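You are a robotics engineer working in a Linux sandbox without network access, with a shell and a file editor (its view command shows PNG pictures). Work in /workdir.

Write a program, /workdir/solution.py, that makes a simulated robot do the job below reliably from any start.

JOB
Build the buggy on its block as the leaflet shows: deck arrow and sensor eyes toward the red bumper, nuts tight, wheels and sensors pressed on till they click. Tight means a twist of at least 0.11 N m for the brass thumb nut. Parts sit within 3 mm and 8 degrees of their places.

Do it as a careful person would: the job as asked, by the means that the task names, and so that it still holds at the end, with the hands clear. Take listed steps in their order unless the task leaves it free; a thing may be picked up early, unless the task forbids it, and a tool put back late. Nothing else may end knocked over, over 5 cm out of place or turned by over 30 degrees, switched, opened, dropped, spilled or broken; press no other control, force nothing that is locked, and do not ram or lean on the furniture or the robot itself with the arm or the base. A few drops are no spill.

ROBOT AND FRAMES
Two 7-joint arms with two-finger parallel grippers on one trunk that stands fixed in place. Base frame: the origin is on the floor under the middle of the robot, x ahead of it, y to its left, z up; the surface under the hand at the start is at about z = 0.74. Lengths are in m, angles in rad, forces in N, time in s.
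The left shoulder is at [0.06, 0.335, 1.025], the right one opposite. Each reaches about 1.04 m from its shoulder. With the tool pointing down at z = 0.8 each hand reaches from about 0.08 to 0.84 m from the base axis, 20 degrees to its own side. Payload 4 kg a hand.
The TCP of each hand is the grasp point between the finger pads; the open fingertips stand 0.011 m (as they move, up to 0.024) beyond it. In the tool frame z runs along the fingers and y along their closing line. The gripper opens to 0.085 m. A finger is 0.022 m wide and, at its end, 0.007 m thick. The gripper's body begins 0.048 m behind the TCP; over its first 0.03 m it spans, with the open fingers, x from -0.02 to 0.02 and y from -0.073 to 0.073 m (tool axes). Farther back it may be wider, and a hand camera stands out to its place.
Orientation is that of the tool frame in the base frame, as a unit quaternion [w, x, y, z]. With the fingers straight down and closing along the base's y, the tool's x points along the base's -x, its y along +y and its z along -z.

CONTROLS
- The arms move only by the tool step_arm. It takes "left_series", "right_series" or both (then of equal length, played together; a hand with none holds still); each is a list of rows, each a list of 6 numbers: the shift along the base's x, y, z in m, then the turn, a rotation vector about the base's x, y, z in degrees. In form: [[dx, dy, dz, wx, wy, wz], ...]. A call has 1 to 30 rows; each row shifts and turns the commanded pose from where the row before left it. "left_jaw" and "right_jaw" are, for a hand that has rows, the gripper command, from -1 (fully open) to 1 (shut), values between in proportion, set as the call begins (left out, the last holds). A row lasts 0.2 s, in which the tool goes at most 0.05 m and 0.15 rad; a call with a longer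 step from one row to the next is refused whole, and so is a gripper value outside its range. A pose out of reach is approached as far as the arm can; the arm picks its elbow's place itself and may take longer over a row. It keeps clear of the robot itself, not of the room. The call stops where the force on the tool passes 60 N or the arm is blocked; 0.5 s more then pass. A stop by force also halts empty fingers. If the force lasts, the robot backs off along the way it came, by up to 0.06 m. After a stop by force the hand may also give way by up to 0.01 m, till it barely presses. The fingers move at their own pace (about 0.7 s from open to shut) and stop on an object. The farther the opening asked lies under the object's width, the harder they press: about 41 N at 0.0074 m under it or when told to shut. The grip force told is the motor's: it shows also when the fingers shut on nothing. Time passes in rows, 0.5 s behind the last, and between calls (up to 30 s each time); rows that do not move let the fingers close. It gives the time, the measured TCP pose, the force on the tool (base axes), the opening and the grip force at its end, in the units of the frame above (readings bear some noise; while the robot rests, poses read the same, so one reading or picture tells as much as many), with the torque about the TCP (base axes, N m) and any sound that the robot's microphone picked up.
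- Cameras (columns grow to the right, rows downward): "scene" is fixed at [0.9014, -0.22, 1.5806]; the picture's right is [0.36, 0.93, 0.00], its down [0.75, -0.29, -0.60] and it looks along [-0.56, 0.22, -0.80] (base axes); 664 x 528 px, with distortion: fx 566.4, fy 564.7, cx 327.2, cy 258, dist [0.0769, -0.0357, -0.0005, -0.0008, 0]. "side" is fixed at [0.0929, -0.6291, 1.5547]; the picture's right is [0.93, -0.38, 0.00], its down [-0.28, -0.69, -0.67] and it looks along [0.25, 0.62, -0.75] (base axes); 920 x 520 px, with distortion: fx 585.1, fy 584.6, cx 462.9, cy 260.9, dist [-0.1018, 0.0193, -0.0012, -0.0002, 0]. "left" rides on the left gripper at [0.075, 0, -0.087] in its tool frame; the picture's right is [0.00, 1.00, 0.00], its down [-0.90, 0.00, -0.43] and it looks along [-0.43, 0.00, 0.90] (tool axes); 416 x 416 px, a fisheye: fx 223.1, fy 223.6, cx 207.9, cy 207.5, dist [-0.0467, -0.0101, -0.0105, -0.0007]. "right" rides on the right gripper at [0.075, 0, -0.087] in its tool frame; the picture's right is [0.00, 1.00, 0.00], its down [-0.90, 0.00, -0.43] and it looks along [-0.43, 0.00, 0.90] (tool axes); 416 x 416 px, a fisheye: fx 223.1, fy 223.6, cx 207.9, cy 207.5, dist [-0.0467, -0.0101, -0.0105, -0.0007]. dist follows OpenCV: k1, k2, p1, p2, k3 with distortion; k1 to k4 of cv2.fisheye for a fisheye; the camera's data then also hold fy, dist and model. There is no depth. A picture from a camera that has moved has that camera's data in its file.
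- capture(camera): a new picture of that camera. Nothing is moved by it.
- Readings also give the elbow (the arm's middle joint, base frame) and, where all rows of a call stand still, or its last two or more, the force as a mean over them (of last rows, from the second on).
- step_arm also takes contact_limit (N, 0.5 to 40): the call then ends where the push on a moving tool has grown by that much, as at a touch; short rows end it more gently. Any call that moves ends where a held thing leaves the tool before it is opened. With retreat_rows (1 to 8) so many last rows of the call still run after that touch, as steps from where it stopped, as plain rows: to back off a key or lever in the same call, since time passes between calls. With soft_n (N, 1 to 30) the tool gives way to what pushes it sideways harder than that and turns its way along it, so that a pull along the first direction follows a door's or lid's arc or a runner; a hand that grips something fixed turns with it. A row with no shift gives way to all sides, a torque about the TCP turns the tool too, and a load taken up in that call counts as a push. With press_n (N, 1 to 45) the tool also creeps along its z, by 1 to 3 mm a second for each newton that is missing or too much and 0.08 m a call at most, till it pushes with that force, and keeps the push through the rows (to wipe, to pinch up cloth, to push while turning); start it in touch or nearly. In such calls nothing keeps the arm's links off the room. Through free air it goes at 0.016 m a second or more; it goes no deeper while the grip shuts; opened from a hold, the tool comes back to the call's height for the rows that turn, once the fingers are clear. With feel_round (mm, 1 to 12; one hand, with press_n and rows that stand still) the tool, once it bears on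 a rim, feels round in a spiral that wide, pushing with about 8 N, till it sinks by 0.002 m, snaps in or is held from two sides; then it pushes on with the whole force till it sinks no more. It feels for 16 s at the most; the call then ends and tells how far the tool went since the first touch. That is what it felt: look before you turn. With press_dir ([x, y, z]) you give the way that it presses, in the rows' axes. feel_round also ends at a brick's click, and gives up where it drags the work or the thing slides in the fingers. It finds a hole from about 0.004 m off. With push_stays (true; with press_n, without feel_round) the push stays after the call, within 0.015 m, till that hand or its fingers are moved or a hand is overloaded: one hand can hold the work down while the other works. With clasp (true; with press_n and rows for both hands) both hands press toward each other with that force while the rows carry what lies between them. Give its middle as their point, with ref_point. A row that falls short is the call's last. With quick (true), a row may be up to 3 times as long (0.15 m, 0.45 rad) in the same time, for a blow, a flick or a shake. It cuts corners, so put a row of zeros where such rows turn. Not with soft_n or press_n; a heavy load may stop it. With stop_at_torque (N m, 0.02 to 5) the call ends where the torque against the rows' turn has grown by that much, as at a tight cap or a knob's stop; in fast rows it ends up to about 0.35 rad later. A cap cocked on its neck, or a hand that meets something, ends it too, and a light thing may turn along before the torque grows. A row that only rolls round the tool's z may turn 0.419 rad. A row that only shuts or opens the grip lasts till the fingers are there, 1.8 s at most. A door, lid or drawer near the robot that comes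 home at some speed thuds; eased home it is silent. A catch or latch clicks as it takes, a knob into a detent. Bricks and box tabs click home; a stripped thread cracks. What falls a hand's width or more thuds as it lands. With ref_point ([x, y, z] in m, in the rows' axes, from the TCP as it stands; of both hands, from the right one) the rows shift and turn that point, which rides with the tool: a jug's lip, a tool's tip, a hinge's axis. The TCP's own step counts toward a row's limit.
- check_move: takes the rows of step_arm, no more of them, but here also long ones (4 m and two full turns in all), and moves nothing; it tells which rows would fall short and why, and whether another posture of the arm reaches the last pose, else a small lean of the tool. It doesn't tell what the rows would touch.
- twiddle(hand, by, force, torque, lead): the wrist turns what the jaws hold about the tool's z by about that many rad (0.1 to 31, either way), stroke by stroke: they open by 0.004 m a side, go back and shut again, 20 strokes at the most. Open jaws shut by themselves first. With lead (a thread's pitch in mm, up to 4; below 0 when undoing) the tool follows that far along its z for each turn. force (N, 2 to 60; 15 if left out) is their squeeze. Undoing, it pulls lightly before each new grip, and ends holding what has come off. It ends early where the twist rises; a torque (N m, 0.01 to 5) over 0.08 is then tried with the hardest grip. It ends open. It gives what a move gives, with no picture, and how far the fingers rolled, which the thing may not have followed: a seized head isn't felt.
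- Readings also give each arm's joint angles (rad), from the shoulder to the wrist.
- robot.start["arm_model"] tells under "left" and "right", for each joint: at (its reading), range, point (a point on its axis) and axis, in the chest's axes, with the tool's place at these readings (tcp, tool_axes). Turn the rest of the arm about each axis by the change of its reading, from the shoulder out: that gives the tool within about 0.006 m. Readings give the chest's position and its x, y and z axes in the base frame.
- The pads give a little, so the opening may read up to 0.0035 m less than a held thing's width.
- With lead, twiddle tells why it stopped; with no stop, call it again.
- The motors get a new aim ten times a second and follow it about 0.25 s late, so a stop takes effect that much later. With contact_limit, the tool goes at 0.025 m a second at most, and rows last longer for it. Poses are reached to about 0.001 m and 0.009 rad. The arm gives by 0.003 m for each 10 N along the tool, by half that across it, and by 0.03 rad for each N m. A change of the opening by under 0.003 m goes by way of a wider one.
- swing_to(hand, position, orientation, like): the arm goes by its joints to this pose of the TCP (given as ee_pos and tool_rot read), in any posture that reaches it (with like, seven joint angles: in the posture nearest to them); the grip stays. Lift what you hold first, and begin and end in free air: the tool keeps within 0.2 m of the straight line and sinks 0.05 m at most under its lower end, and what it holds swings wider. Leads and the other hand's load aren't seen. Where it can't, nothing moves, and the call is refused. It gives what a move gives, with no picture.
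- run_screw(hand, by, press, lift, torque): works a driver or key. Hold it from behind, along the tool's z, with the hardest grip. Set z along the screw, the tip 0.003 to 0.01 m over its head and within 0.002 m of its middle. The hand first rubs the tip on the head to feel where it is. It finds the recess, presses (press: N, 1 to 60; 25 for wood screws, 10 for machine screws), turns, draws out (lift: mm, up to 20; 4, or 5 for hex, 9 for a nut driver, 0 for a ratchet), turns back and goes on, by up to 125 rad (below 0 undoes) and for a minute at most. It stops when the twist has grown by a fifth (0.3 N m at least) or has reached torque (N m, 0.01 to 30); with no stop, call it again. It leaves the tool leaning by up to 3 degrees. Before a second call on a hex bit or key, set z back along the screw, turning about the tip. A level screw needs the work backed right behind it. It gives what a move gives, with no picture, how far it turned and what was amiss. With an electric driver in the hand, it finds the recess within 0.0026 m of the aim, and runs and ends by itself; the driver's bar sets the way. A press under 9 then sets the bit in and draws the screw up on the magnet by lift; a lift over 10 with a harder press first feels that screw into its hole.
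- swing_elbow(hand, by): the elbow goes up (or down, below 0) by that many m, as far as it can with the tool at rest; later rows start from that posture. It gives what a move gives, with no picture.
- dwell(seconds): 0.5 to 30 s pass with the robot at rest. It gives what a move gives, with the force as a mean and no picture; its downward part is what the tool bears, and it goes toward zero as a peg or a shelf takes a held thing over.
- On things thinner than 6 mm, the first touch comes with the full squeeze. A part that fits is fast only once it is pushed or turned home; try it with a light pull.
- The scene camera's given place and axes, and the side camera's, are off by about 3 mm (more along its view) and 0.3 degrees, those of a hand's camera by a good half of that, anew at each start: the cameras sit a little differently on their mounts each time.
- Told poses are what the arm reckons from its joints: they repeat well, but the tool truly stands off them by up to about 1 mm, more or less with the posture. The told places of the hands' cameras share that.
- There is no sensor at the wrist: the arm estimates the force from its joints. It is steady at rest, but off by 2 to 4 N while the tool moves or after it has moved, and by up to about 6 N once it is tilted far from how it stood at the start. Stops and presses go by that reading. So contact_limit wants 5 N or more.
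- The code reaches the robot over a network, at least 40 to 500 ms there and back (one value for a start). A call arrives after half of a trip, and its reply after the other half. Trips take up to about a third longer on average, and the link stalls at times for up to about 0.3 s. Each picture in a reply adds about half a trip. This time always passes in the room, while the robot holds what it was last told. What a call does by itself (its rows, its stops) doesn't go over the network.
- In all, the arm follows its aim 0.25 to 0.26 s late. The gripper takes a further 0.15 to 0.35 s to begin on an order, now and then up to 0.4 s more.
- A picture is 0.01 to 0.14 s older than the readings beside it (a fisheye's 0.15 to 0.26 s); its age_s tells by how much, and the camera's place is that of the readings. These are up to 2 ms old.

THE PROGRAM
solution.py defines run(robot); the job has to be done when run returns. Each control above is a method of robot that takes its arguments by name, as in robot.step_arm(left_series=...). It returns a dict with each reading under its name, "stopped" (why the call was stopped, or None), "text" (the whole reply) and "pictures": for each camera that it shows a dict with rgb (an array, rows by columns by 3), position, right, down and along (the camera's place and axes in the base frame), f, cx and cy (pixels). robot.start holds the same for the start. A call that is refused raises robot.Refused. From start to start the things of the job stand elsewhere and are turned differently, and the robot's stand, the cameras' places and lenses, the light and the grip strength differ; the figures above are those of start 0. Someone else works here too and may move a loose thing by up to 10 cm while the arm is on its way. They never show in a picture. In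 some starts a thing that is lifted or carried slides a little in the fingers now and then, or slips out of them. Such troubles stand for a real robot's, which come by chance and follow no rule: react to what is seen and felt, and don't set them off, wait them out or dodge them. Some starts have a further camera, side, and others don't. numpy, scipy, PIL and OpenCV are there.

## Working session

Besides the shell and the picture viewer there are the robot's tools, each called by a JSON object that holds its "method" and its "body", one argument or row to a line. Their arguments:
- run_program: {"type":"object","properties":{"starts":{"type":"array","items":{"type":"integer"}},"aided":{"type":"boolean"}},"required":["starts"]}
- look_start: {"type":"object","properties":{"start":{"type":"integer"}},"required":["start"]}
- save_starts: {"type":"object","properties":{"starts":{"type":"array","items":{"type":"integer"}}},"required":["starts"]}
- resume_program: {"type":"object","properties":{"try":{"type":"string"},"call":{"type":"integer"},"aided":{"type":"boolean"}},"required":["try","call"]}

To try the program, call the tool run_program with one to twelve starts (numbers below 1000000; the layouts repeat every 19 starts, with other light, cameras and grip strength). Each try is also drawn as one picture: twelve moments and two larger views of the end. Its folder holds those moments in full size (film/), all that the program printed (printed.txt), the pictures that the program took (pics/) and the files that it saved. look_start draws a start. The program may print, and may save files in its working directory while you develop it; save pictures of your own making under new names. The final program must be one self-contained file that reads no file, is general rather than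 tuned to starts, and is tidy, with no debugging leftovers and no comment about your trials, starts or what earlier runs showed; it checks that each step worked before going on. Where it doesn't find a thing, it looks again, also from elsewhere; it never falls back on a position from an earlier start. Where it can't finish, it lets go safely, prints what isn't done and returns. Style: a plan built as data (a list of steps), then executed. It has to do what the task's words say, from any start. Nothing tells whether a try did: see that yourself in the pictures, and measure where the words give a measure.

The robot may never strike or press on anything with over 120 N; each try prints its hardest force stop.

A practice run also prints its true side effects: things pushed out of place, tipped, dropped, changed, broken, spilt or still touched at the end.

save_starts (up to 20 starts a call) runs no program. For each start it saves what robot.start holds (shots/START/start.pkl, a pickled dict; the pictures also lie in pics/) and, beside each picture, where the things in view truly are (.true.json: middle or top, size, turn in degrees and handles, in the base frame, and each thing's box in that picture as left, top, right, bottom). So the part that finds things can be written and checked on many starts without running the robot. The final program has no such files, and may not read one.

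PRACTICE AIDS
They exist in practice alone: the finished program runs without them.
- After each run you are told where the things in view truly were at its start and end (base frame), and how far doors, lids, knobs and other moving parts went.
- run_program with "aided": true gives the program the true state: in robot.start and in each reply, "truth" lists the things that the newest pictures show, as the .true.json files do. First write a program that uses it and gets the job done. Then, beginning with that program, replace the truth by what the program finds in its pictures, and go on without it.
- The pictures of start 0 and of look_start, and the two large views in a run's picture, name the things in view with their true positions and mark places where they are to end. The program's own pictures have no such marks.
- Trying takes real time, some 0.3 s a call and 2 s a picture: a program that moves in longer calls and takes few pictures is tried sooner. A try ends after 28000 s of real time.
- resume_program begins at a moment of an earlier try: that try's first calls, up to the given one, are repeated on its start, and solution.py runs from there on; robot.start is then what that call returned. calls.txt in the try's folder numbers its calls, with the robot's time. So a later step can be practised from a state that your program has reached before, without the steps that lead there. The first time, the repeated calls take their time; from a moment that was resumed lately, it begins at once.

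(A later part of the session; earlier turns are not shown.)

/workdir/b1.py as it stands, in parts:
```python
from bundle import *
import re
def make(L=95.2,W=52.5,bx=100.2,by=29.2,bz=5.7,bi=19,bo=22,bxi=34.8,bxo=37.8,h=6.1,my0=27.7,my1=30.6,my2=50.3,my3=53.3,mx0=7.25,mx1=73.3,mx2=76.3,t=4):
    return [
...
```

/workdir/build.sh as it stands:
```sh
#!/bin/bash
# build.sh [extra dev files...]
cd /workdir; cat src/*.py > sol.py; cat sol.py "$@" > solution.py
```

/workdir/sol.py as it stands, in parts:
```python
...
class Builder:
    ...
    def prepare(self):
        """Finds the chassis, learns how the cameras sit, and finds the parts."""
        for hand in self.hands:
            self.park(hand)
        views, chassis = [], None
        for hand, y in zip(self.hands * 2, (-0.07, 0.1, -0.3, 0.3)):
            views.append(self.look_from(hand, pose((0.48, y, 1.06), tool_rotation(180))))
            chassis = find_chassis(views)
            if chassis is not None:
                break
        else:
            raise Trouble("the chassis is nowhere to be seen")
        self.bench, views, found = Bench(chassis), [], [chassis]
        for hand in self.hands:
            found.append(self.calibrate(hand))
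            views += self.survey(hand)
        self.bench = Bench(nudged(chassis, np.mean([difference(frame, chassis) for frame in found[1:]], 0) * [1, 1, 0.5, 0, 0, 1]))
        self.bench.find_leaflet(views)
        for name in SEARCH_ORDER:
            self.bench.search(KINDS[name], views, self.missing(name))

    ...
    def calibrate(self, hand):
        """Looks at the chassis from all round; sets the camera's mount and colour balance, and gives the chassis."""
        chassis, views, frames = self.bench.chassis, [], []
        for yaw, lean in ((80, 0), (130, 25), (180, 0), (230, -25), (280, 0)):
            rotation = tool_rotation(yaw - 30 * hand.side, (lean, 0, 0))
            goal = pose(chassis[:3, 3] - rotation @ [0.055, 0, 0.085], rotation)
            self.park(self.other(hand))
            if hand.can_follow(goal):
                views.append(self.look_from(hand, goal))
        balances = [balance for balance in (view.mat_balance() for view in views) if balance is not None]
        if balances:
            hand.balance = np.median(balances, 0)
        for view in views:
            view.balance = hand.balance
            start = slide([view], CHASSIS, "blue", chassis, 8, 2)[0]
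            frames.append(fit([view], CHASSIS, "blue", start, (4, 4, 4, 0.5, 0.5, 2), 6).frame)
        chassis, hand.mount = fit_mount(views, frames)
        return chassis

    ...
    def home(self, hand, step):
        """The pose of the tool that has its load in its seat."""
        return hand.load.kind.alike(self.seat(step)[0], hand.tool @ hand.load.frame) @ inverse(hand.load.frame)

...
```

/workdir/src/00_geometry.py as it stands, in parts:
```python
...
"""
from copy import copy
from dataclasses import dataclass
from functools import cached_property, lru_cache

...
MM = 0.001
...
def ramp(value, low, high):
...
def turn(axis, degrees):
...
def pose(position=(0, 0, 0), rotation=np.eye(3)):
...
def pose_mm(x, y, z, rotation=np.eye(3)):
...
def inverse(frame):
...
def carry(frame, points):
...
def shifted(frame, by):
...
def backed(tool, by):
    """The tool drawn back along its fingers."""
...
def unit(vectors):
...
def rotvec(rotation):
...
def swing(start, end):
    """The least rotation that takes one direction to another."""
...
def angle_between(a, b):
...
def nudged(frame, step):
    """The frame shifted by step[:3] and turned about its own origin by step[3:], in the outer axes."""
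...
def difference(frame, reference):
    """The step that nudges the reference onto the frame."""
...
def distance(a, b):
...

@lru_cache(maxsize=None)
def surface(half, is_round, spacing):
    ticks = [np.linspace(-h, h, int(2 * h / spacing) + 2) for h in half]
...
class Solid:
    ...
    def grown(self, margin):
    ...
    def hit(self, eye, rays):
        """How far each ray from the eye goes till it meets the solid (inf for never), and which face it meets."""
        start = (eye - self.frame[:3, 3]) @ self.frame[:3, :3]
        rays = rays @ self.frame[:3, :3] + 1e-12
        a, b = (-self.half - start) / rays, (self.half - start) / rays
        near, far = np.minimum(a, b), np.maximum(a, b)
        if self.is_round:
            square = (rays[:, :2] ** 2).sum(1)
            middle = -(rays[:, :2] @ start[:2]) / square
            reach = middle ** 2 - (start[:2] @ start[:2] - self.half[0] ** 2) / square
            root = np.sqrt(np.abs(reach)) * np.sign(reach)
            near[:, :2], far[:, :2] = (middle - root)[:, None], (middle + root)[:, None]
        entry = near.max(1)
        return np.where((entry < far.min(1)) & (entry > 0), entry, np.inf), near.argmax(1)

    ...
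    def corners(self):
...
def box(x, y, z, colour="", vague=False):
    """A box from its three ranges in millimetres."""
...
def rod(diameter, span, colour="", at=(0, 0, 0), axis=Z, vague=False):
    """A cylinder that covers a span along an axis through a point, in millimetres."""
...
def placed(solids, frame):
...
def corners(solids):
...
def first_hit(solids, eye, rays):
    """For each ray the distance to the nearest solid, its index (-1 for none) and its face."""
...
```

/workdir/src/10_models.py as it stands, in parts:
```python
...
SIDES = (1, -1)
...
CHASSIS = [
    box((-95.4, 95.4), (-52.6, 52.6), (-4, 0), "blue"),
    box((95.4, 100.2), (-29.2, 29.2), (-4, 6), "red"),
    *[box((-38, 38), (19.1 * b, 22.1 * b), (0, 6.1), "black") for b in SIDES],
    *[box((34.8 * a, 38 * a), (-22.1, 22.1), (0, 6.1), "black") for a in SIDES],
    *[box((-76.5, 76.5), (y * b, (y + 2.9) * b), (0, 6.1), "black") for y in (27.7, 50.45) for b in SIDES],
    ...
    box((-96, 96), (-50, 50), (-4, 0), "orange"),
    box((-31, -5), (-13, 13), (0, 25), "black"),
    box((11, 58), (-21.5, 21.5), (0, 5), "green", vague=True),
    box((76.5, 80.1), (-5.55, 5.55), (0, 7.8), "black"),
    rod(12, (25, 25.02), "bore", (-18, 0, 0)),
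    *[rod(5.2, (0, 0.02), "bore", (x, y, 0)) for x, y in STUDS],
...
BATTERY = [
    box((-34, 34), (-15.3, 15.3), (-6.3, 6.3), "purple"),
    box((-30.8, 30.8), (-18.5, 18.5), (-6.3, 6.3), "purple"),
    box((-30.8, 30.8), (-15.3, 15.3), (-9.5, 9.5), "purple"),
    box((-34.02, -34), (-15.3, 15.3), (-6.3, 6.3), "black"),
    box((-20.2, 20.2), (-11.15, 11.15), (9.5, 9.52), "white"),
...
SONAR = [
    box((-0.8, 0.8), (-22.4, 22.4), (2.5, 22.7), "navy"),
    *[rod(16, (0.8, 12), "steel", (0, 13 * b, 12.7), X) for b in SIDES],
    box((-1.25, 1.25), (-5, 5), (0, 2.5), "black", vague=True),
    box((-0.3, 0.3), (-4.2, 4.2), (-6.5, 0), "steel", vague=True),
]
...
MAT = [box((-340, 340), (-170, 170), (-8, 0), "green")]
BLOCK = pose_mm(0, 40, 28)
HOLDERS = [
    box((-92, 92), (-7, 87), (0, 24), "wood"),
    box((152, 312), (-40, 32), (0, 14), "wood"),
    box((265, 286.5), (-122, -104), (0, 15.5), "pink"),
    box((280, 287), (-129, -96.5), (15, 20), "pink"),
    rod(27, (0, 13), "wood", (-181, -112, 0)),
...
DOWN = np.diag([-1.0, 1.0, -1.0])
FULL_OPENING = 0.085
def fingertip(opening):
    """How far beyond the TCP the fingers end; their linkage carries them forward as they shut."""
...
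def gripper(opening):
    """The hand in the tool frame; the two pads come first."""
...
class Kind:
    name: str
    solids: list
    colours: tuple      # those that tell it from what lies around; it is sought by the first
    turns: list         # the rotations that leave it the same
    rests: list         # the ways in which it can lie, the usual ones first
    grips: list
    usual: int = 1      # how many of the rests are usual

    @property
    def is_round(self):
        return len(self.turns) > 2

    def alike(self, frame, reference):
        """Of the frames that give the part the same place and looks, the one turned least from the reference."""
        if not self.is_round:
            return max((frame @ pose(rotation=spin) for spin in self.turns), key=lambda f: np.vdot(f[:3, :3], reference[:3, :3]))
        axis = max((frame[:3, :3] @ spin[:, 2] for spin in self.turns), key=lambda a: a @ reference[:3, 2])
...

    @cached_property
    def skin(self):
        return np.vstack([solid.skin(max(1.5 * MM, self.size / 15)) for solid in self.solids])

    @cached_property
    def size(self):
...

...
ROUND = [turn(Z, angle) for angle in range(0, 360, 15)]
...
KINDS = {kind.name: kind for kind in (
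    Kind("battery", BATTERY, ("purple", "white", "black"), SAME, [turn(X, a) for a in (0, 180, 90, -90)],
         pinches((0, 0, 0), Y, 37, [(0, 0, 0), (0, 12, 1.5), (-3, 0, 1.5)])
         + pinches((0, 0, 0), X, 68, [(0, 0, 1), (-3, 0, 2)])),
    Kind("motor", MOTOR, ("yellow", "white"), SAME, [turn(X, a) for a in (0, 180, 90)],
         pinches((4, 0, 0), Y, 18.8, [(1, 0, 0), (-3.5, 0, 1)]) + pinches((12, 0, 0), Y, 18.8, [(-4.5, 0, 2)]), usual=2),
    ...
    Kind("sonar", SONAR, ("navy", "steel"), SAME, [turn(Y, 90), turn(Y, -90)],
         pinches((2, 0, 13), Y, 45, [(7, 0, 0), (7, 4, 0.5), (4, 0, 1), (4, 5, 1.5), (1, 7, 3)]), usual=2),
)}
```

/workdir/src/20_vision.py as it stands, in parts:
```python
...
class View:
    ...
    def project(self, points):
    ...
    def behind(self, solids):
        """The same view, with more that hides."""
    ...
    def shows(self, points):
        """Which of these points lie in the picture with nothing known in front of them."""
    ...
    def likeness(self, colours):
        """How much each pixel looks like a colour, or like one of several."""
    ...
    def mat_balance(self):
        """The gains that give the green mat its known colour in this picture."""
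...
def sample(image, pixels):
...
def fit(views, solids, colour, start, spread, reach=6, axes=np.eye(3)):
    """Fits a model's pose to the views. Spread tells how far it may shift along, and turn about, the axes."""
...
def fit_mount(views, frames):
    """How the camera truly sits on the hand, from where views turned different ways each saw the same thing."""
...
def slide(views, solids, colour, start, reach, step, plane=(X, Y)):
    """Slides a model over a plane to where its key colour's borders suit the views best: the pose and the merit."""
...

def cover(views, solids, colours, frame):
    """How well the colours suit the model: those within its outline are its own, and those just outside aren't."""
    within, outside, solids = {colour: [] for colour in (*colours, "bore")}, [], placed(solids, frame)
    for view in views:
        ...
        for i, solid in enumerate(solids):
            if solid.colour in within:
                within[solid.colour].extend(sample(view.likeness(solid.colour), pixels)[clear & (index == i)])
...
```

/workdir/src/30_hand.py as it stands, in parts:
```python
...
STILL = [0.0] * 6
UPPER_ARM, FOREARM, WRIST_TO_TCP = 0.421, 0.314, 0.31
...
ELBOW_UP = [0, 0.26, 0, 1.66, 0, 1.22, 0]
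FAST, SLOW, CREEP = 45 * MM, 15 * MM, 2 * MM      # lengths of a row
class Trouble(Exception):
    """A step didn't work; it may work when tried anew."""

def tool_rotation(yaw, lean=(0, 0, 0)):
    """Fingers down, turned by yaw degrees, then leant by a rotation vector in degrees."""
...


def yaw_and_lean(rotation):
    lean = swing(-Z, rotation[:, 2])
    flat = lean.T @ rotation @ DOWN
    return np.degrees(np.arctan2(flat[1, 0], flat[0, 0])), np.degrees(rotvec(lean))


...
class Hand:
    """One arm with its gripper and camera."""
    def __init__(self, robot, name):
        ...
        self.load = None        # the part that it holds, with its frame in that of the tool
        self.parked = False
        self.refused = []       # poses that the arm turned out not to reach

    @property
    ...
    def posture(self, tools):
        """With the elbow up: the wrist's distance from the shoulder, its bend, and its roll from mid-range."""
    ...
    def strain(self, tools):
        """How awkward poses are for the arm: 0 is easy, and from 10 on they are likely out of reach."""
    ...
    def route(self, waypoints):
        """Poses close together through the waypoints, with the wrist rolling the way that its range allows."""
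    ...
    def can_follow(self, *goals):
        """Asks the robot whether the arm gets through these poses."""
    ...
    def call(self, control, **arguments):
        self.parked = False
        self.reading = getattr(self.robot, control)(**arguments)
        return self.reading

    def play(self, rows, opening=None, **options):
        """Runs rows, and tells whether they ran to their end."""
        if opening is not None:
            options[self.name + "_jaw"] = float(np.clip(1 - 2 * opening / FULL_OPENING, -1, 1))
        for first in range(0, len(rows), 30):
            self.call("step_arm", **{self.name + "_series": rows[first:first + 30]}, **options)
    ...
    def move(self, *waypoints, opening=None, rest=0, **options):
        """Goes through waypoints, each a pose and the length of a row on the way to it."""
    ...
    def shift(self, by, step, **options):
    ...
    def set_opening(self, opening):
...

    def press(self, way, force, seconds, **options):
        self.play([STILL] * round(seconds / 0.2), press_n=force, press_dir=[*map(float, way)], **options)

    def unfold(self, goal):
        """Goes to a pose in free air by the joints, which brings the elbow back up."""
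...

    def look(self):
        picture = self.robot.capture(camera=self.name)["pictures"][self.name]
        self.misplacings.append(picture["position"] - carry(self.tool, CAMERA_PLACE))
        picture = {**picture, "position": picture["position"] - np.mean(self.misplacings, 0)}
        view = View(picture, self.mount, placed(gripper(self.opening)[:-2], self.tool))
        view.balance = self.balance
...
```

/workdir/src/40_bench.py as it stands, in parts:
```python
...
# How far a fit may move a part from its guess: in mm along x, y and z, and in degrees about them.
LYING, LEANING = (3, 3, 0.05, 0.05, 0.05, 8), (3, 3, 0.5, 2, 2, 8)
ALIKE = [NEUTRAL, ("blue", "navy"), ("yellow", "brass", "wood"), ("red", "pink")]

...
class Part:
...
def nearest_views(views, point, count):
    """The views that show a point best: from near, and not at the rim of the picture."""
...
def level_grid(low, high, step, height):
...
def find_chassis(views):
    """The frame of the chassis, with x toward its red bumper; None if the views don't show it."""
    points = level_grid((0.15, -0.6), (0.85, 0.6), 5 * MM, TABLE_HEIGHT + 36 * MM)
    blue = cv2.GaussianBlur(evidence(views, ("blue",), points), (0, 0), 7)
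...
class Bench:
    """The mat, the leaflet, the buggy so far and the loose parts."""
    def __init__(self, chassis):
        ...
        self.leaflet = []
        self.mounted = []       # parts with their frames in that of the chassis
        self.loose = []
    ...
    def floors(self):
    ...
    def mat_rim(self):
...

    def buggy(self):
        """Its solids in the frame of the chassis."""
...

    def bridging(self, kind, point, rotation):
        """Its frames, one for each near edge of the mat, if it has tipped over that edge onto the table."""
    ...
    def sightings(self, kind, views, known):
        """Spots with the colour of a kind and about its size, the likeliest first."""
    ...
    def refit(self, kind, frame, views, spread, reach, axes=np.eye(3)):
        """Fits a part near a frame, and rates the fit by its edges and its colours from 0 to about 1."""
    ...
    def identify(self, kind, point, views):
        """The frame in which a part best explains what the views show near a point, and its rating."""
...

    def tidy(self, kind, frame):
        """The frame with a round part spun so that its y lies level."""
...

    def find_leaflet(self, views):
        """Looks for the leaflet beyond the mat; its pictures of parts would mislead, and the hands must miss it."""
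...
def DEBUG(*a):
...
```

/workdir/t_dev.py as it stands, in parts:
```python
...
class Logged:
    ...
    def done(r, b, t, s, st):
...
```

View /workdir/v/a.png

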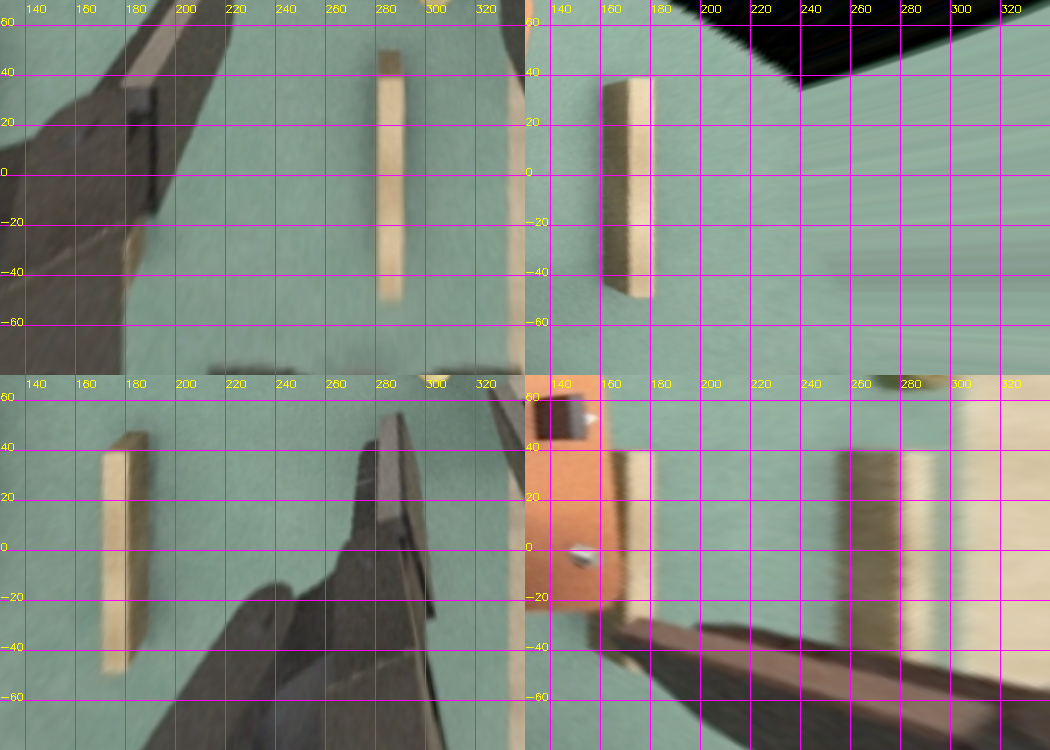

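```bash
cd /workdir && mkdir -p old && cp -r src old/src_v1 && python - <<'EOF'
def sub(f,a,b):
    s=open(f).read(); assert s.count(a)==1,(f,a,s.count(a)); open(f,'w').write(s.replace(a,b))
def cut(f,a,b,new):
    t=open(f).read(); i=t.index(a); j=t.index(b,i) if b else len(t); open(f,'w').write(t[:i]+new+t[j:])
g='src/00_geometry.py'
sub(g,'from copy import copy\nfrom dataclasses import dataclass\n','from collections import Counter\nfrom contextlib import contextmanager\nfrom copy import copy\nfrom dataclasses import dataclass, field\n')
sub(g,'''@lru_cache(maxsize=None)
def surface''','''def within(frame, reference, millimetres, degrees):
    off = difference(frame, reference)
    return np.linalg.norm(off[:3]) < millimetres * MM and np.degrees(np.linalg.norm(off[3:])) < degrees


def yaw_of(rotation):
    return np.degrees(np.arctan2(rotation[1, 0], rotation[0, 0]))


@lru_cache(maxsize=None)
def surface''')
m='src/10_models.py'
sub(m,'box((-31, -5), (-13, 13), (0, 25), "black"),\n    box((11, 58), (-21.5, 21.5), (0, 5), "green", vague=True),','box((-30.9, -5.1), (-12.9, 12.9), (0, 26), "black"),\n    box((12, 60), (-22, 22), (2.5, 4.1), "green"),')
sub(m,'rod(12, (25, 25.02), "bore"','rod(12.2, (26, 26.02), "bore"')
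sub(m,'BLOCK = pose_mm(0, 40, 28)\nHOLDERS = [\n    box((-92, 92), (-7, 87), (0, 24), "wood"),\n    box((152, 312), (-40, 32), (0, 14), "wood"),',
 'BLOCK = pose_mm(0, 40, 27)\nRAILS = [box((x, x + 10), (-49, 39), (0, 14), "wood") for x in (171, 281)]\nHOLDERS = [\n    box((-92, 92), (-7, 87), (0, 23), "wood"),\n    *RAILS,')
sub(m,'''    usual: int = 1      # how many of the rests are usual
''','''    usual: int = 1      # how many of the rests are usual
    mark: Solid = None  # a black spot, which alone tells the part from itself flipped
    flip: np.ndarray = None
''')
sub(m,'[turn(X, a) for a in (0, 180, 90, -90)],','[turn(X, a) for a in (0, 180, 90, -90)],')
sub(m,'''[(0, 0, 1), (-3, 0, 2)])),''','''[(0, 0, 1), (-3, 0, 2)]), mark=BATTERY[3], flip=pose(rotation=turn(Z, 180))),''')
sub(m,'''(1, 7, 3)]), usual=2),''','''(1, 7, 3)]), usual=2,
         mark=SONAR[3], flip=pose_mm(0, 0, 25.2, turn(X, 180))),''')
sub(m,'''    @cached_property
    def skin(self):''','''    def slant(self, rotation, other):
        """By how many degrees the part has to tip to get from one rotation to the other."""
        return min(angle_between(spin.T @ rotation[2], other[2]) for spin in self.turns) if not self.is_round else min(
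            abs(angle_between(rotation[2], Z) - angle_between(other[2], spin[2])) for spin in self.turns[::len(ROUND)])

    def lies_flat(self, frame):
        return min(self.slant(frame[:3, :3], rest) for rest in self.rests) < 4

    @cached_property
    def skin(self):''')
cut(m,'        return min(angle_between(spin.T','    def lies_flat','''        if self.is_round:
            return min(abs(angle_between(rotation[2], Z) - angle_between(other[2], spin[2])) for spin in self.turns[::len(ROUND)])
        return angle_between(rotation[2], other[2])

''')

v='src/20_vision.py'
sub(v,'    within, outside, solids = {colour','    inside, outside, solids = {colour')
t=open(v).read(); i=t.index('def cover'); t=t[:i]+t[i:].replace('in within','in inside').replace('within[','inside[').replace('within.','inside.')
t+='''def blackness(views, solids, mark, frame):
    """How much the views speak for a model's black mark being there (above zero) or against it."""
    total, spots = 0.0, carry(frame, mark.skin(1.2 * MM))
    for view in views:
        shown = spots[view.behind(placed(solids, frame)).shows(spots)]
        if len(shown):
            total += (sample(view.likeness("black"), view.project(shown)[None]) - 0.3).sum()
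    return total


'''
open(v,'w').write(t)

h='src/30_hand.py'
sub(h,'''    lean = swing(-Z, rotation[:, 2])
    flat = lean.T @ rotation @ DOWN
    return np.degrees(np.arctan2(flat[1, 0], flat[0, 0])), np.degrees(rotvec(lean))''','''    lean = swing(-Z, rotation[:, 2])
    return yaw_of(lean.T @ rotation @ DOWN), np.degrees(rotvec(lean))''')
sub(h,'''def tool_rotation''','''class Lost(Trouble):
    """A part isn't where it should be; it is likely near the point."""

    def __init__(self, message, point):
        super().__init__(message)
        self.point = point


def tool_rotation''')
sub(h,'''        self.parked = False
        self.refused = []       # poses that the arm turned out not to reach
''','''        self.load_width = 0.0
        self.clicked = False    # whether a snap has sounded, with no pop after it
        self.parked = False
        self.refused = []       # poses that turned out not to work
''')
sub(h,'''        self.reading = getattr(self.robot, control)(**arguments)
        return self.reading
''','''        self.reading = getattr(self.robot, control)(**arguments)
        for sound in re.findall(r"snap|click|pop", "".join(re.findall(r"heard:.*", self.reading["text"]))):
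            self.clicked = sound != "pop"
        if self.load and self.opening < self.load_width - 4 * MM:
            lost, self.load, self.aim = self.load, None, self.tool
            raise Lost(f"the {lost.kind.name} slipped out of the fingers", carry(self.tool, lost.middle))
        return self.reading
''')
sub(g,'from collections','import re\nfrom collections')
cut(h,'    def press','    def unfold','''    def touch(self, goal, step=CREEP, limit=6):
        """Goes toward a pose till it meets something, and tells whether it did."""
        return not self.move((goal, step), contact_limit=limit)

    def roll(self, degrees, **options):
        """Turns clockwise about the fingers, as a screw is tightened."""
        count = int(abs(degrees) // 20) + 1
        return self.play([[0.0, 0.0, 0.0, *map(float, self.aim[:3, 2] * degrees / count)]] * count, **options)

''')
sub(h,'''    def look(self):
''','''    def look(self, hiders=()):
''')
sub(h,'placed(gripper(self.opening)[:-2], self.tool))','placed(gripper(self.opening)[:-2], self.tool) + list(hiders))')

b='src/40_bench.py'
sub(b,'LYING, LEANING = (3, 3, 0.05, 0.05, 0.05, 8), (3, 3, 0.5, 2, 2, 8)','LYING, LEANING, FREE = (3, 3, 0.05, 0.05, 0.05, 8), (3, 3, 0.5, 2, 2, 8), (4, 4, 4, 12, 12, 12)')
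sub(b,'TABLE_HEIGHT + 36 * MM','TABLE_HEIGHT + 35 * MM')
sub(b,'self.mounted = []       # parts with their frames in that of the chassis','self.mounted = {}       # for each step its part, with its frame in that of the chassis')
cut(b,'    def buggy(self)','    def bridging','''    def buggy(self, without=None):
        """Its solids in the frame of the chassis."""
        return CHASSIS + [solid for part in self.mounted.values() if part is not without for solid in part.solids]

    def solids(self, *without):
        loose = [solid for part in self.loose if part not in without for solid in part.solids]
        return placed(HOLDERS, self.mat) + self.leaflet + placed(self.buggy(*without[:1]), self.chassis) + loose

    def seat(self, step):
        """Where a step's part belongs, given how the part that carries it sits."""
        if step.on is None:
            return self.chassis @ step.seat
        return self.chassis @ self.mounted[step.on].frame @ inverse(step.on.seat) @ step.seat

    def way(self, step):
        return self.chassis[:3, :3] @ step.way

    def ground(self, points):
        """The height of the mat, the table, the deck's rails or the buggy's top plate under each point."""
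        plates = [CHASSIS[0]] + [part.solids[0] for part in self.mounted.values() if part.kind.name == "deck"]
        eye, flat = np.array([0.5, 0, 100.0]), points.reshape(-1, 3)
        rays = unit(flat - eye)
        depth = first_hit(placed(plates, self.chassis) + placed(RAILS, self.mat) + self.floors(), eye, rays)[0]
        return (eye[2] + depth * rays[:, 2]).reshape(points.shape[:-1])

    def lying(self, kind, point, rotation):
        """The frame of a part that lies flat, turned like this, on what is under it at the point."""
        frame = pose(point - rotation @ kind.middle, rotation)
        skin = carry(frame, kind.skin)
        return shifted(frame, Z * (self.ground(point + 0.6 * (skin[::7] - point)).max() - skin[:, 2].min()))

''')
cut(b,'    def tidy(','    def find_leaflet','''    def scrutinise(self, kind, point, views):
        """Like identify, but for close views from several sides, which also tell of a part that lies askew."""
        frame, rating = self.identify(kind, point, views)
        if frame is None:
            return frame, rating
        best, middle = (frame, rating + 0.06), carry(frame, kind.middle)
        for tilt, axis in [(0, X)] + [(tilt, axis) for tilt in (25, -25, 45, -45) for axis in frame[:3, :3].T if abs(axis[2]) < 0.8]:
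            if tilt and best[1] > 0.75:
                break
            start = pose(middle, turn(axis, tilt)) @ shifted(frame, -middle)
            for plane in ((X, Y), (X, Z), (Y, Z)):
                start = slide(views, kind.solids, kind.colours, start, 8, 2, plane)[0]
            best = max(best, self.refit(kind, start, views, FREE, 8), key=lambda pair: pair[1])
        frame, rating = best
        if kind.mark:
            frame = max((frame, frame @ kind.flip), key=lambda way_round: blackness(views, kind.solids, kind.mark, way_round))
        return frame, rating

    def add(self, kind, frame):
        """Notes a loose part; a round one is taken to be spun so that its y lies level."""
        if kind.is_round:
            axis = frame[:3, 2] * (-1 if len(kind.turns) > len(ROUND) and frame[2, 2] < 0 else 1)
            level = unit(np.cross(Z, axis) if abs(axis[2]) < 0.99 else np.cross(axis, self.mat[:3, 0]))
            frame = pose(frame[:3, 3], np.stack([np.cross(level, axis), level, axis], 1))
        self.loose.append(Part(kind, frame))

    def is_taken(self, point):
        """Whether a known loose part is there."""
        return any(solid.gap(point[None])[0] < 2 * MM for part in self.loose for solid in part.solids)

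    def candidates(self, kind, views, count):
        """Frames with their ratings, the best first, in which the views may show so many more parts of a kind."""
        known, found = self.solids(), []
        hidden = [view.behind(known) for view in views]
        for point in self.sightings(kind, views, known)[:count + 8]:
            close = nearest_views(hidden, point + 3 * MM * Z, 3)
            if close and all(np.linalg.norm(point - carry(frame, kind.middle)) > kind.size for frame, rating in found if rating > 0.4):
                found.append(self.identify(kind, point, close))
            if sum(rating > PLAIN for _, rating in found) >= count:
                break
        return sorted((pair for pair in found if pair[1] > 0.1), key=lambda pair: -pair[1])

    def track(self, views):
        """Updates where the buggy stands, and tells whether the views agree with that."""
        loose = [solid for part in self.loose for solid in part.solids]
        views, buggy, colours = [view.behind(loose) for view in views], self.buggy(), ("blue", "orange")
        result = fit(views, buggy, colours, self.chassis, (2, 2, 0.05, 0.05, 0.05, 1.5), 4)
        if result.count < 100:
            return True
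        if result.support < 0.3:
            start, _ = max((slide(views, buggy, colours, self.chassis @ pose(rotation=turn(Z, yaw)), 30, 3) for yaw in range(-12, 13, 2)),
                           key=lambda pair: pair[1])
            result = max(result, fit(views, buggy, colours, start, (3, 3, 0.05, 0.05, 0.05, 2), 8), key=lambda option: option.support)
        if result.support > 0.2:
            self.chassis = pose((*result.frame[:2, 3], self.chassis[2, 3]), turn(Z, yaw_of(result.frame)))
        return result.support > 0.2

    def in_place(self, step, views):
        """The frame of a step's part on the chassis if the views show it in its seat, or else None."""
        kind, seat, others = KINDS[step.kind], self.seat(step), self.solids(self.mounted.get(step))
        views = [view.behind(others) for view in views]
        frame, rating = self.refit(kind, seat, views, (1.5, 1.5, 0.7, 1, 1, 1.5), 4)
        frame = kind.alike(frame, seat)
        DEBUG("in place? " + step.title, difference(frame, seat), rating)
        if rating > 0.4 and within(frame, seat, 2.2, 1.5 if step.kind == "deck" else 5):
            return inverse(self.chassis) @ frame
        return None

    def free_spots(self, part, count):
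        """Level spots with room for a part and the fingers, away from the buggy, the nearest first."""
        points = level_grid((0.28, -0.5), (0.62, 0.38), 0.02, self.mat[2, 3] + 4 * MM).reshape(-1, 3)
        room = np.min([solid.gap(points) for solid in self.solids(part)], axis=0) - part.kind.size
        to_rim = np.abs((np.abs(carry(inverse(self.mat), points)) - MAT[0].half)[:, :2].max(1)) - part.kind.size
        by_buggy = (np.abs(carry(inverse(self.chassis), points))[:, :2] < np.array([0.12, 0.11]) + part.kind.size).all(1)
        points = points[(room > 22 * MM) & (to_rim > 4 * MM) & ~by_buggy]
        return sorted(points, key=lambda point: np.linalg.norm(point - part.middle))[:3 * count:3]

''')
sub(b,'ALIKE = [','PLAIN, FOUND = 0.62, 0.52     # the ratings from which a part counts as seen from afar, and from close by\nALIKE = [')
EOF
cat > src/45_steps.py <<'EOF'
# ---------------------------------------------------------------- the plan

@dataclass(eq=False)
class Step:
    action: str                 # the method of the builder that does it
    title: str
    kind: str = None
    seat: np.ndarray = None     # where the part belongs, in the frame of the chassis
    depth: float = 0            # how many mm it goes from first meeting its seat till it is home
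    way: tuple = (0, 0, -1)     # the way that it goes there
    on: "Step" = None           # the step that brought the part which it sits on, or works on
    covers: list = field(default_factory=list)


CORNERS = [(a, b, f"{end} {side}") for a, end in zip(SIDES, ("front", "rear")) for b, side in zip(SIDES, ("left", "right"))]

LAY_BATTERY = Step("lay", "battery", "battery", pose_mm(0, 0, 9.5), 6)
LAY_MOTORS = [Step("lay", f"{name} motor", "motor", pose_mm(40.45 * a, 40.5 * b, 11, np.diag([a, b, a * b])), 6)
              for a, b, name in CORNERS]
LAY_SPACERS = [Step("lay", f"{name} spacer", "spacer", pose_mm(86 * a, 36 * b, 11.5), 31.5) for a, b, name in CORNERS]
LAY_DECK = Step("lay", "deck", "deck", pose_mm(0, 0, 27), 8.5)
START_NUTS = [Step("screw_on", f"{name} nut", "nut", pose_mm(86 * a, 36 * b, 32), 4.5) for a, b, name in CORNERS]
CLICK_WHEELS = [Step("click", f"{name} wheel", "wheel", pose_mm(61.55 * a, 68.5 * b, 11, turn(X, 90 * b)), 9.5, (0, -b, 0), motor)
                for (a, b, name), motor in zip(CORNERS, LAY_MOTORS)]
CLICK_SENSORS = [Step("click", "sonar", "sonar", pose_mm(78.3, 0, 34.8), 6.5, on=LAY_DECK),
                 Step("click", "scanner", "scanner", pose_mm(-18, 0, 53), 9, on=LAY_DECK)]

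PLAN = [
    Step("prepare", "finding the kit"),
    LAY_BATTERY, *LAY_MOTORS, *LAY_SPACERS,
    Step("check", "check before the deck goes on", covers=[LAY_BATTERY, *LAY_MOTORS, *LAY_SPACERS]),
    LAY_DECK,
    *[step for nut in START_NUTS for step in (nut, Step("tighten", f"tightening the {nut.title}", on=nut))],
    Step("centre", "setting the buggy straight for its wheels"),
    *CLICK_WHEELS,
    Step("centre", "setting the buggy straight on its block"),
    *CLICK_SENSORS,
    Step("check", "last check", covers=[*START_NUTS, *CLICK_WHEELS, *CLICK_SENSORS]),
]
SEARCH_ORDER = ("deck", "motor", "battery", "wheel", "scanner", "sonar", "nut", "spacer")


EOF
cat > src/50_planning.py <<'EOF'
# ---------------------------------------------------------------- choosing grips and ways

HOVER = 45 * MM
RELEASE = 2.5 * MM      # how far each finger draws back from a part that it lets go
HEADROOM = 50 * MM      # over the table, for a hand that passes where something may have been put
HOLDING_SPOTS = [(-55, 0, 27), *[(x, 35 * b, 27) for x in (-55, 20, 55) for b in SIDES]]


class Room:
    """What a hand must keep clear of, between some places."""

    def __init__(self, bench, solids, *places):
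        places = np.array([place[:3, 3] for place in places])
        skins = [solid.skin(max(3 * MM, solid.half.min() / 4)) for solid in solids if solid not in bench.leaflet]
        points = np.vstack(skins + [bench.mat_rim()])
        self.points = points[((points > places.min(0) - 0.3) & (points < places.max(0) + 0.3)).all(1)]
        self.slabs = [floor.grown(-MM) for floor in bench.floors()] + [sheet.grown(12 * MM) for sheet in bench.leaflet]

    def gap(self, solids, frames):
        """How near a body comes to anything in any of its frames; all beyond 2 cm counts as that much."""
        points, gap = corners(solids), 0.02
        low, high = points.min(0) - gap, points.max(0) + gap
        for frame in frames:
            near = carry(inverse(frame), self.points)
            near = near[((near > low) & (near < high)).all(1)]
            gap = min(gap, *(slab.gap(carry(frame, points)).min() for slab in self.slabs),
                      *(solid.gap(near).min() for solid in solids if len(near)))
            if gap < 0:
                break
        return gap

    def crowding(self, solids, frames):
        gap = self.gap(solids, frames)
        return 10 * ramp(gap, 3 * MM, 0) ** 2 + 50 * (gap < 0)

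    def placing_cost(self, width, entry):
        """What it costs a tool pose to bring a part of that width along an entry, let it go and leave."""
        shut, loose = gripper(width), gripper(width + 2 * RELEASE)

        def cost(tool):
            leaving = self.crowding(loose, [tool, backed(tool, 15 * MM), backed(tool, HOVER)])
            return leaving if leaving > 50 else max(leaving, self.crowding(shut, [shifted(tool, -k * entry) for k in (0, 0.5, 1)]))

        return cost


def cheapest(options, costs, extra, bound):
    """The option with the least cost under a bound; the extra cost is only worked out where it could matter."""
    best = None
    for i in np.argsort(costs):
        if costs[i] >= bound:
            break
        cost = costs[i] + extra(options[i])
        if cost < bound:
            best, bound = options[i], cost
    return best, bound


def spun(kind, frames):
    """All frames that give a part the places and looks of these."""
    return np.concatenate([frame @ np.array([pose(rotation=spin) for spin in kind.turns]) for frame in frames])


@dataclass
class Transfer:
    hand: Hand
    part: Part
    grip: Grip
    margin: float       # between each open finger and the part
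    pick: np.ndarray    # poses of the tool
    place: np.ndarray
    cost: float


def plan_transfer(bench, hands, part, goals, entry, grips, bound=25.0, without=None):
    """The easiest hand, grip and poses that take a part to one of the goals, along an entry; None if there is none."""
    others = bench.solids(part, without)
    around, beside = (Room(bench, solids, part.frame) for solids in (others + part.solids, others))
    there = Room(bench, others, *goals)
    starts, ends, options = spun(part.kind, [part.frame]), spun(part.kind, goals), []
    for hand in hands:
        for grip in grips:
            picks, places = starts @ grip.tool, ends @ grip.tool
            pick_costs, place_costs = hand.strain(picks), hand.strain(places)
            own = grip.cost + 0.5 * hand.parked
            options.append((own + pick_costs.min() + place_costs.min(), own, hand, grip, picks, pick_costs, places, place_costs))

    best = None
    for least, own, hand, grip, picks, pick_costs, places, place_costs in sorted(options, key=lambda option: option[0])[:150]:
        if least >= bound - 0.3:
            break
        place, place_cost = cheapest(places, place_costs, there.placing_cost(grip.width, entry), bound - own - pick_costs.min())
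        for margin, haste in ((5 * MM, 0), (3 * MM, 1.5)) if place is not None else ():
            shut, wide = gripper(grip.width), gripper(grip.width + 2 * margin)

            def at_pick(tool):
                cost = beside.crowding(shut, [tool])
                return cost if cost > 50 else max(cost, around.crowding(wide, [tool, backed(tool, 15 * MM), backed(tool, HOVER)]))

            pick, pick_cost = cheapest(picks, pick_costs, at_pick, bound - own - place_cost - haste)
            if pick is not None:
                bound = own + place_cost + haste + pick_cost
                best = Transfer(hand, part, grip, margin, pick, place, bound)
    return best


def resting_frames(bench, part, rest):
    """The frames in which a part could be laid down one way up, on free spots near it."""
    yaws = [0] if part.kind.is_round and abs(rest[2, 2]) > 0.999 else range(0, 360, 30)
    return [bench.lying(part.kind, spot, bench.mat[:3, :3] @ turn(Z, yaw) @ rest) for spot in bench.free_spots(part, 2) for yaw in yaws]


def plan_set_down(bench, hand, origin):
    """The pose of the tool that lays its load down: where it came from if that will do, or else on a free spot."""
    part = Part(hand.load.kind, hand.tool @ hand.load.frame)
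    for goals in ([origin] if origin is not None else [], *(resting_frames(bench, part, rest) for rest in part.kind.rests)):
        if goals:
            tools = spun(part.kind, goals) @ inverse(hand.load.frame)
            tool, _ = cheapest(tools, hand.strain(tools), Room(bench, bench.solids(), *goals).placing_cost(hand.opening, -20 * MM * Z), 45)
            if tool is not None:
                return tool
    raise Trouble(f"there is nowhere to lay the {part.kind.name} down")


def easiest(hands, tools):
    """The hand and the one of these poses that suit each other best."""
    return min(((hand, tool) for hand in hands for tool in tools), key=lambda pair: pair[0].strain(pair[1]) + 0.5 * pair[0].parked)


def plan_looks(bench, hands, point, count, back):
    """A hand, and its poses for so many slanted views of a point from different sides, about so far back."""
    room, body, best = Room(bench, bench.solids(), pose(point)), gripper(FULL_OPENING), None
    for hand in hands:
        tools = []
        for yaw in range(0, 360, 20):
            options = [backed(pose(point, tool_rotation(yaw) @ turn(Y, lean)), back + more) for lean in (-20, 0, 20) for more in (0, 0.03)]
            tools += [tool for tool in options if hand.strain(tool) < 5 and room.gap(body, [tool]) > 10 * MM
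                      and corners(placed(body[:2], tool))[:, 2].min() > bench.table_height + HEADROOM][:1]
        merit = len(tools) - 3 * hand.parked - sum(hand.strain(tool) for tool in tools) / 5
        if tools and (best is None or merit > best[0]):
            best = merit, hand, sorted(tools, key=lambda tool: hand.posture(tool)[2])
    if best is None:
        return None, []
    _, hand, tools = best
    tools = [tools[round(k * (len(tools) - 1))] for k in (np.linspace(0.1, 0.9, count) if count > 1 else [0.5])]
    return hand, tools if hand.posture(hand.aim)[2] < 0 else tools[::-1]


def clear_way(bench, hand, goal, opening, extra):
    """Waypoints up, across and down to a goal, no higher than the hand and its load need to pass over everything."""
    room, body = Room(bench, bench.solids() + extra, hand.aim, goal), hand.solids() + gripper(opening)[:10]
    lowest = max(hand.aim[2, 3], goal[2, 3])
    if distance(hand.aim, goal) > 0.06:
        hanging = max(end[2, 3] - corners(placed(body, end))[:, 2].min() for end in (hand.aim, goal))
        lowest = max(lowest, bench.table_height + HEADROOM + hanging)
    for level in np.arange(lowest, 1.1, 15 * MM).tolist() + [1.1]:
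        up, over = (shifted(end, (level - end[2, 3]) * Z) for end in (hand.aim, goal))
        if room.gap(body, hand.route([(up, 1), (over, 25 * MM)])[1:]) > 12 * MM:
            break
    return [up, over, goal]


def plan_hold(bench, hand, worker, work):
    """The pose in which a hand's shut fingers bear on the deck, near the other hand's work but well clear of it."""
    body, tools = gripper(0), []
    for point in carry(bench.chassis, np.array(HOLDING_SPOTS) * MM):
        for yaw in range(0, 360, 45):
            for lean in (20, 32):
                for toward in (-35, 0, 35):
                    tool = backed(pose(point, tool_rotation(yaw, -hand.side * lean * turn(Z, toward)[:, 0])), fingertip(0))
                    tools.append(shifted(tool, Z * (point[2] - corners(placed(body[:2], tool))[:, 2].min())))
    tools = np.array(tools)
    wrists = tools[:, :3, 3] - WRIST_TO_TCP * tools[:, :3, 2]
    apart = hand.side * (wrists[:, 1] - backed(work[0], WRIST_TO_TCP)[1, 3])
    lever = np.abs((tools[:, :3, 3] - work[0][:3, 3]) @ bench.chassis[:3, 0])
    room = Room(bench, bench.solids(), bench.chassis)
    busy = Room(bench, [solid.grown(10 * MM) for tool in work for solid in placed(worker.solids(), tool)], bench.chassis)

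    def crowding(tool):
        cost = 20 * ramp(busy.gap(body, [tool, backed(tool, HOVER)]), 20 * MM, 0) ** 2
        return cost if cost >= 20 else cost + room.crowding(body[2:], [shifted(tool, -3 * MM * Z)]) + room.crowding(body[:2], [shifted(tool, 4 * MM * Z)])

    tool, _ = cheapest(tools, hand.strain(tools) + 10 * ramp(apart, 0.25, 0.1) + lever / 0.05, crowding, 20)
    if tool is None:
        raise Trouble("no hand can hold the buggy down")
    return tool


EOF
sed -i 's/room.crowding(body\[2:\], \[shifted(tool, -3 \* MM \* Z)\]) + room.crowding(body\[:2\], \[shifted(tool, 4 \* MM \* Z)\])/room.crowding(body, [shifted(tool, 4 * MM * Z)])/' src/50_planning.py
cat > src/60_builder.py <<'EOF'
# ---------------------------------------------------------------- getting about and finding things

PARKING = {"left": pose((0.42, 0.42, 1.06), tool_rotation(180)), "right": pose((0.42, -0.54, 1.06), tool_rotation(180))}


class Scout:
    """Moves the hands through free air, and looks with them."""

    def __init__(self, robot):
        self.hands = [Hand(robot, name) for name in ("right", "left")]
        self.bench = None
        self.surveys = 0

    def other(self, hand):
        return self.hands[hand is self.hands[0]]

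    def other_solids(self, hand):
        other = self.other(hand)
        return [] if other.parked else placed(other.solids(), other.tool)

    def travel(self, hand, goal, opening=None, rest=0):
        goals = clear_way(self.bench, hand, goal, opening or hand.opening, self.other_solids(hand)) if self.bench else [goal]
        if not hand.can_follow(*goals):
            hand.refused.append(goal)
            raise Trouble(f"the {hand.name} arm can't get there")
        if not hand.move(*[(goal, FAST) for goal in goals], opening=opening, rest=rest):
            hand.refused.append(goal)
            raise Trouble(f"the {hand.name} arm didn't get there: {hand.reading['stopped'] or 'it fell short'}")

    def park(self, hand):
        if not hand.parked:
            goal = PARKING[hand.name]
            arrived = hand.move((shifted(hand.aim, Z * max(0, 0.96 - hand.aim[2, 3])), FAST), (goal, FAST))
            if not arrived or np.abs(hand.joints - ELBOW_UP).max() > 0.8:
                hand.unfold(goal)
            hand.parked = True

    def look(self, hand):
        return hand.look(self.other_solids(hand))

    def looks(self, hand, goals):
        """Views from those of the poses that the hand gets to."""
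        views = []
        for goal in goals:
            self.park(self.other(hand))
            try:
                self.travel(hand, goal, FULL_OPENING, rest=2)
            except Trouble:
                continue
            views.append(self.look(hand))
        return views

    def look_at(self, point, count, back=0.05, hands=None):
        return self.looks(*plan_looks(self.bench, hands or self.hands, point, count, back))

    def find_bench(self):
        """Finds the chassis, and learns from it how each camera sits."""
        views, chassis = [], None
        for hand, y in zip(self.hands * 2, (-0.07, 0.1, -0.3, 0.3)):
            views += self.looks(hand, [pose((0.48, y, 1.06), tool_rotation(180))])
            chassis = find_chassis(views) if views else None
            if chassis is not None:
                break
        else:
            raise Trouble("the chassis is nowhere to be seen")
        self.bench, views, offsets = Bench(chassis), [], []
        for hand in self.hands:
            offsets.append(difference(self.calibrate(hand), chassis))
            views += self.survey(hand)
        self.bench = Bench(nudged(chassis, np.mean(offsets, 0) * [1, 1, 0.5, 0, 0, 1]))
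        self.bench.find_leaflet(views)
        return views

    def calibrate(self, hand):
        """Looks at the chassis from all round; sets the camera's mount and colour balance, and gives the chassis."""
        chassis, frames = self.bench.chassis, []
        rotations = [tool_rotation(yaw - 30 * hand.side, (lean, 0, 0)) for yaw, lean in ((80, 0), (130, 25), (180, 0), (230, -25), (280, 0))]
        views = self.looks(hand, [pose(chassis[:3, 3] - rotation @ [0.055, 0, 0.085], rotation) for rotation in rotations])
        if len(views) < 3:
            raise Trouble(f"the {hand.name} hand doesn't get round the chassis")
        balances = [balance for balance in (view.mat_balance() for view in views) if balance is not None]
        if balances:
            hand.balance = np.median(balances, 0)
        for view in views:
            view.balance = hand.balance
            start = slide([view], CHASSIS, "blue", chassis, 8, 2)[0]
            frames.append(fit([view], CHASSIS, "blue", start, (4, 4, 4, 0.5, 0.5, 2), 6).frame)
        chassis, hand.mount = fit_mount(views, frames)
        return chassis

    def survey(self, hand):
        """Views of a hand's half of the bench; each survey takes them from other places."""
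        middle, round_ = self.bench.mat[:3, 3], self.surveys // 2 % 3
        self.surveys += 1
        near, far = np.array([-0.09, 0.12]) + (0, -0.05, 0.04)[round_]
        rows = np.array([0.06, 0.25, 0.42]) + (0, -0.04, 0.07)[round_]
        spots = zip((near, far, far, near, near, far), np.repeat(rows, 2))
        rotation = tool_rotation(180 - (90, 0, 45)[round_] * hand.side)
        return self.looks(hand, [pose((max(middle[0] + x, 0.35), middle[1] + hand.side * y, 0.93), rotation) for x, y in spots])

    def collect(self, views, missing):
        """Notes the missing parts that the views show; what isn't plain from them gets a closer look."""
        bench, doubtful = self.bench, []
        for kind in (KINDS[name] for name in SEARCH_ORDER if missing(name)):
            for frame, rating in bench.candidates(kind, views, missing(kind.name))[:missing(kind.name) + 3]:
                DEBUG(kind.name, frame, rating)
                if missing(kind.name) and rating > PLAIN and kind.lies_flat(frame) and not kind.mark:
                    bench.add(kind, frame)
                else:
                    doubtful.append((rating, kind, carry(frame, kind.middle)))
        for _, kind, point in sorted(doubtful, key=lambda entry: -entry[0]):
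            if missing(kind.name) and not bench.is_taken(point):
                known = bench.solids()
                close = [view.behind(known) for view in self.look_at(point, 3)]
                frame, rating = bench.scrutinise(kind, point, close) if close else (None, 0)
                DEBUG("close " + kind.name, frame, rating)
                if rating > FOUND:
                    bench.add(kind, frame)


# ---------------------------------------------------------------- handling parts

# Where to try, one after the other, if a part doesn't go into its seat.
PECKS = [np.zeros(2)] + [radius * MM * turn(Z, 720 * k / count)[:2, 0] for radius, count in ((0.9, 5), (1.8, 9)) for k in range(count)]


class Handler(Scout):
    """Picks parts up, and lays them down or puts them into their seats."""

    origin = None       # where the part in the hand lay, if it can go back there

    def pick(self, transfer):
        hand, part, grip, bench = transfer.hand, transfer.part, transfer.grip, self.bench
        kind, planned = part.kind, part.frame
        self.park(self.other(hand))
        self.travel(hand, backed(transfer.pick, HOVER), grip.width + 2 * transfer.margin, rest=2)
        bench.loose.remove(part)
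        views = [self.look(hand).behind(bench.solids())]
        frame, rating = bench.refit(kind, slide(views, kind.solids, kind.colours, planned, 6, 1)[0], views, LYING, 4)
        frame = kind.alike(frame, planned)
        DEBUG("hover " + kind.name, frame, rating)
        if rating < 0.35 or not within(frame, planned, 4, 10):
            raise Lost(f"the {kind.name} isn't where it was", part.middle)
        tool = frame @ inverse(planned) @ transfer.pick
        hand.move((backed(tool, 30 * MM), SLOW))
        blocked = hand.touch(tool, 4 * MM, 8)
        if not blocked:
            hand.set_opening(0)
        if blocked or not -5 * MM < hand.opening - grip.width < 2 * MM:
            hand.refused.append(tool)
            hand.set_opening(grip.width + 2 * transfer.margin)
            hand.move((backed(tool, HOVER), SLOW))
            raise Lost(f"the fingers didn't get hold of the {kind.name}", part.middle)
        meant = inverse(grip.tool)
        off = difference(kind.alike(inverse(hand.tool) @ frame, meant), meant)
        hand.load, hand.load_width = Part(kind, nudged(meant, off * [1, 0, 1, 0, 1, 0])), hand.opening
        self.origin = frame if kind.lies_flat(frame) and bench.ground(part.middle) < bench.chassis[2, 3] - 5 * MM else None
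        hand.shift(20 * MM * Z, SLOW)

    def let_go(self, hand):
        hand.load = None
        hand.set_opening(hand.opening + 2 * MM + 2 * RELEASE)
        hand.move((backed(hand.aim, HOVER), SLOW), rest=2)

    def set_down(self, hand, tool):
        self.travel(hand, shifted(tool, 20 * MM * Z), rest=1)
        hand.touch(shifted(tool, -3 * MM * Z), limit=5)
        self.bench.add(hand.load.kind, shifted(hand.tool, Z * (tool[2, 3] - hand.tool[2, 3])) @ hand.load.frame)
        self.let_go(hand)

    def move_aside(self, part, goal_rotation):
        """Lays a part on a free spot, as nearly the way up that it is wanted as the hands can; tells whether it did."""
        for rest in sorted(part.kind.rests, key=lambda rest: round(part.kind.slant(rest, goal_rotation) / 30)):
            goals = resting_frames(self.bench, part, rest)
            transfer = goals and plan_transfer(self.bench, self.hands, part, goals, -20 * MM * Z, part.kind.grips)
            if transfer:
                self.pick(transfer)
                self.set_down(transfer.hand, transfer.place)
                return True
        return False

    def choose(self, step, without=None):
        """The easiest transfer to a step's seat, of a part that lies flat."""
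        kind, seat, best = KINDS[step.kind], self.bench.seat(step), None
        grips = [grip for grip in kind.grips if step.action != "screw_on" or np.allclose(grip.tool[:2, 2:], 0, atol=1e-4)]

        def effort(part):
            off = difference(kind.alike(seat, part.frame), part.frame)
            return np.linalg.norm(off[:3]) + np.linalg.norm(off[3:]) / 5

        for part in sorted((part for part in self.bench.loose if part.kind is kind and part is not without), key=effort):
            if kind.lies_flat(part.frame) and not (best and best.cost < 5):
                entry = self.bench.way(step) * (step.depth + 10) * MM
                best = plan_transfer(self.bench, self.hands, part, [seat], entry, grips, best.cost if best else 25, without) or best
        return best

    def make_ready(self, step):
        """Moves what is in the way, or lays the part down better, till there is a transfer for a step."""
        bench, kind, seat = self.bench, KINDS[step.kind], self.bench.seat(step)
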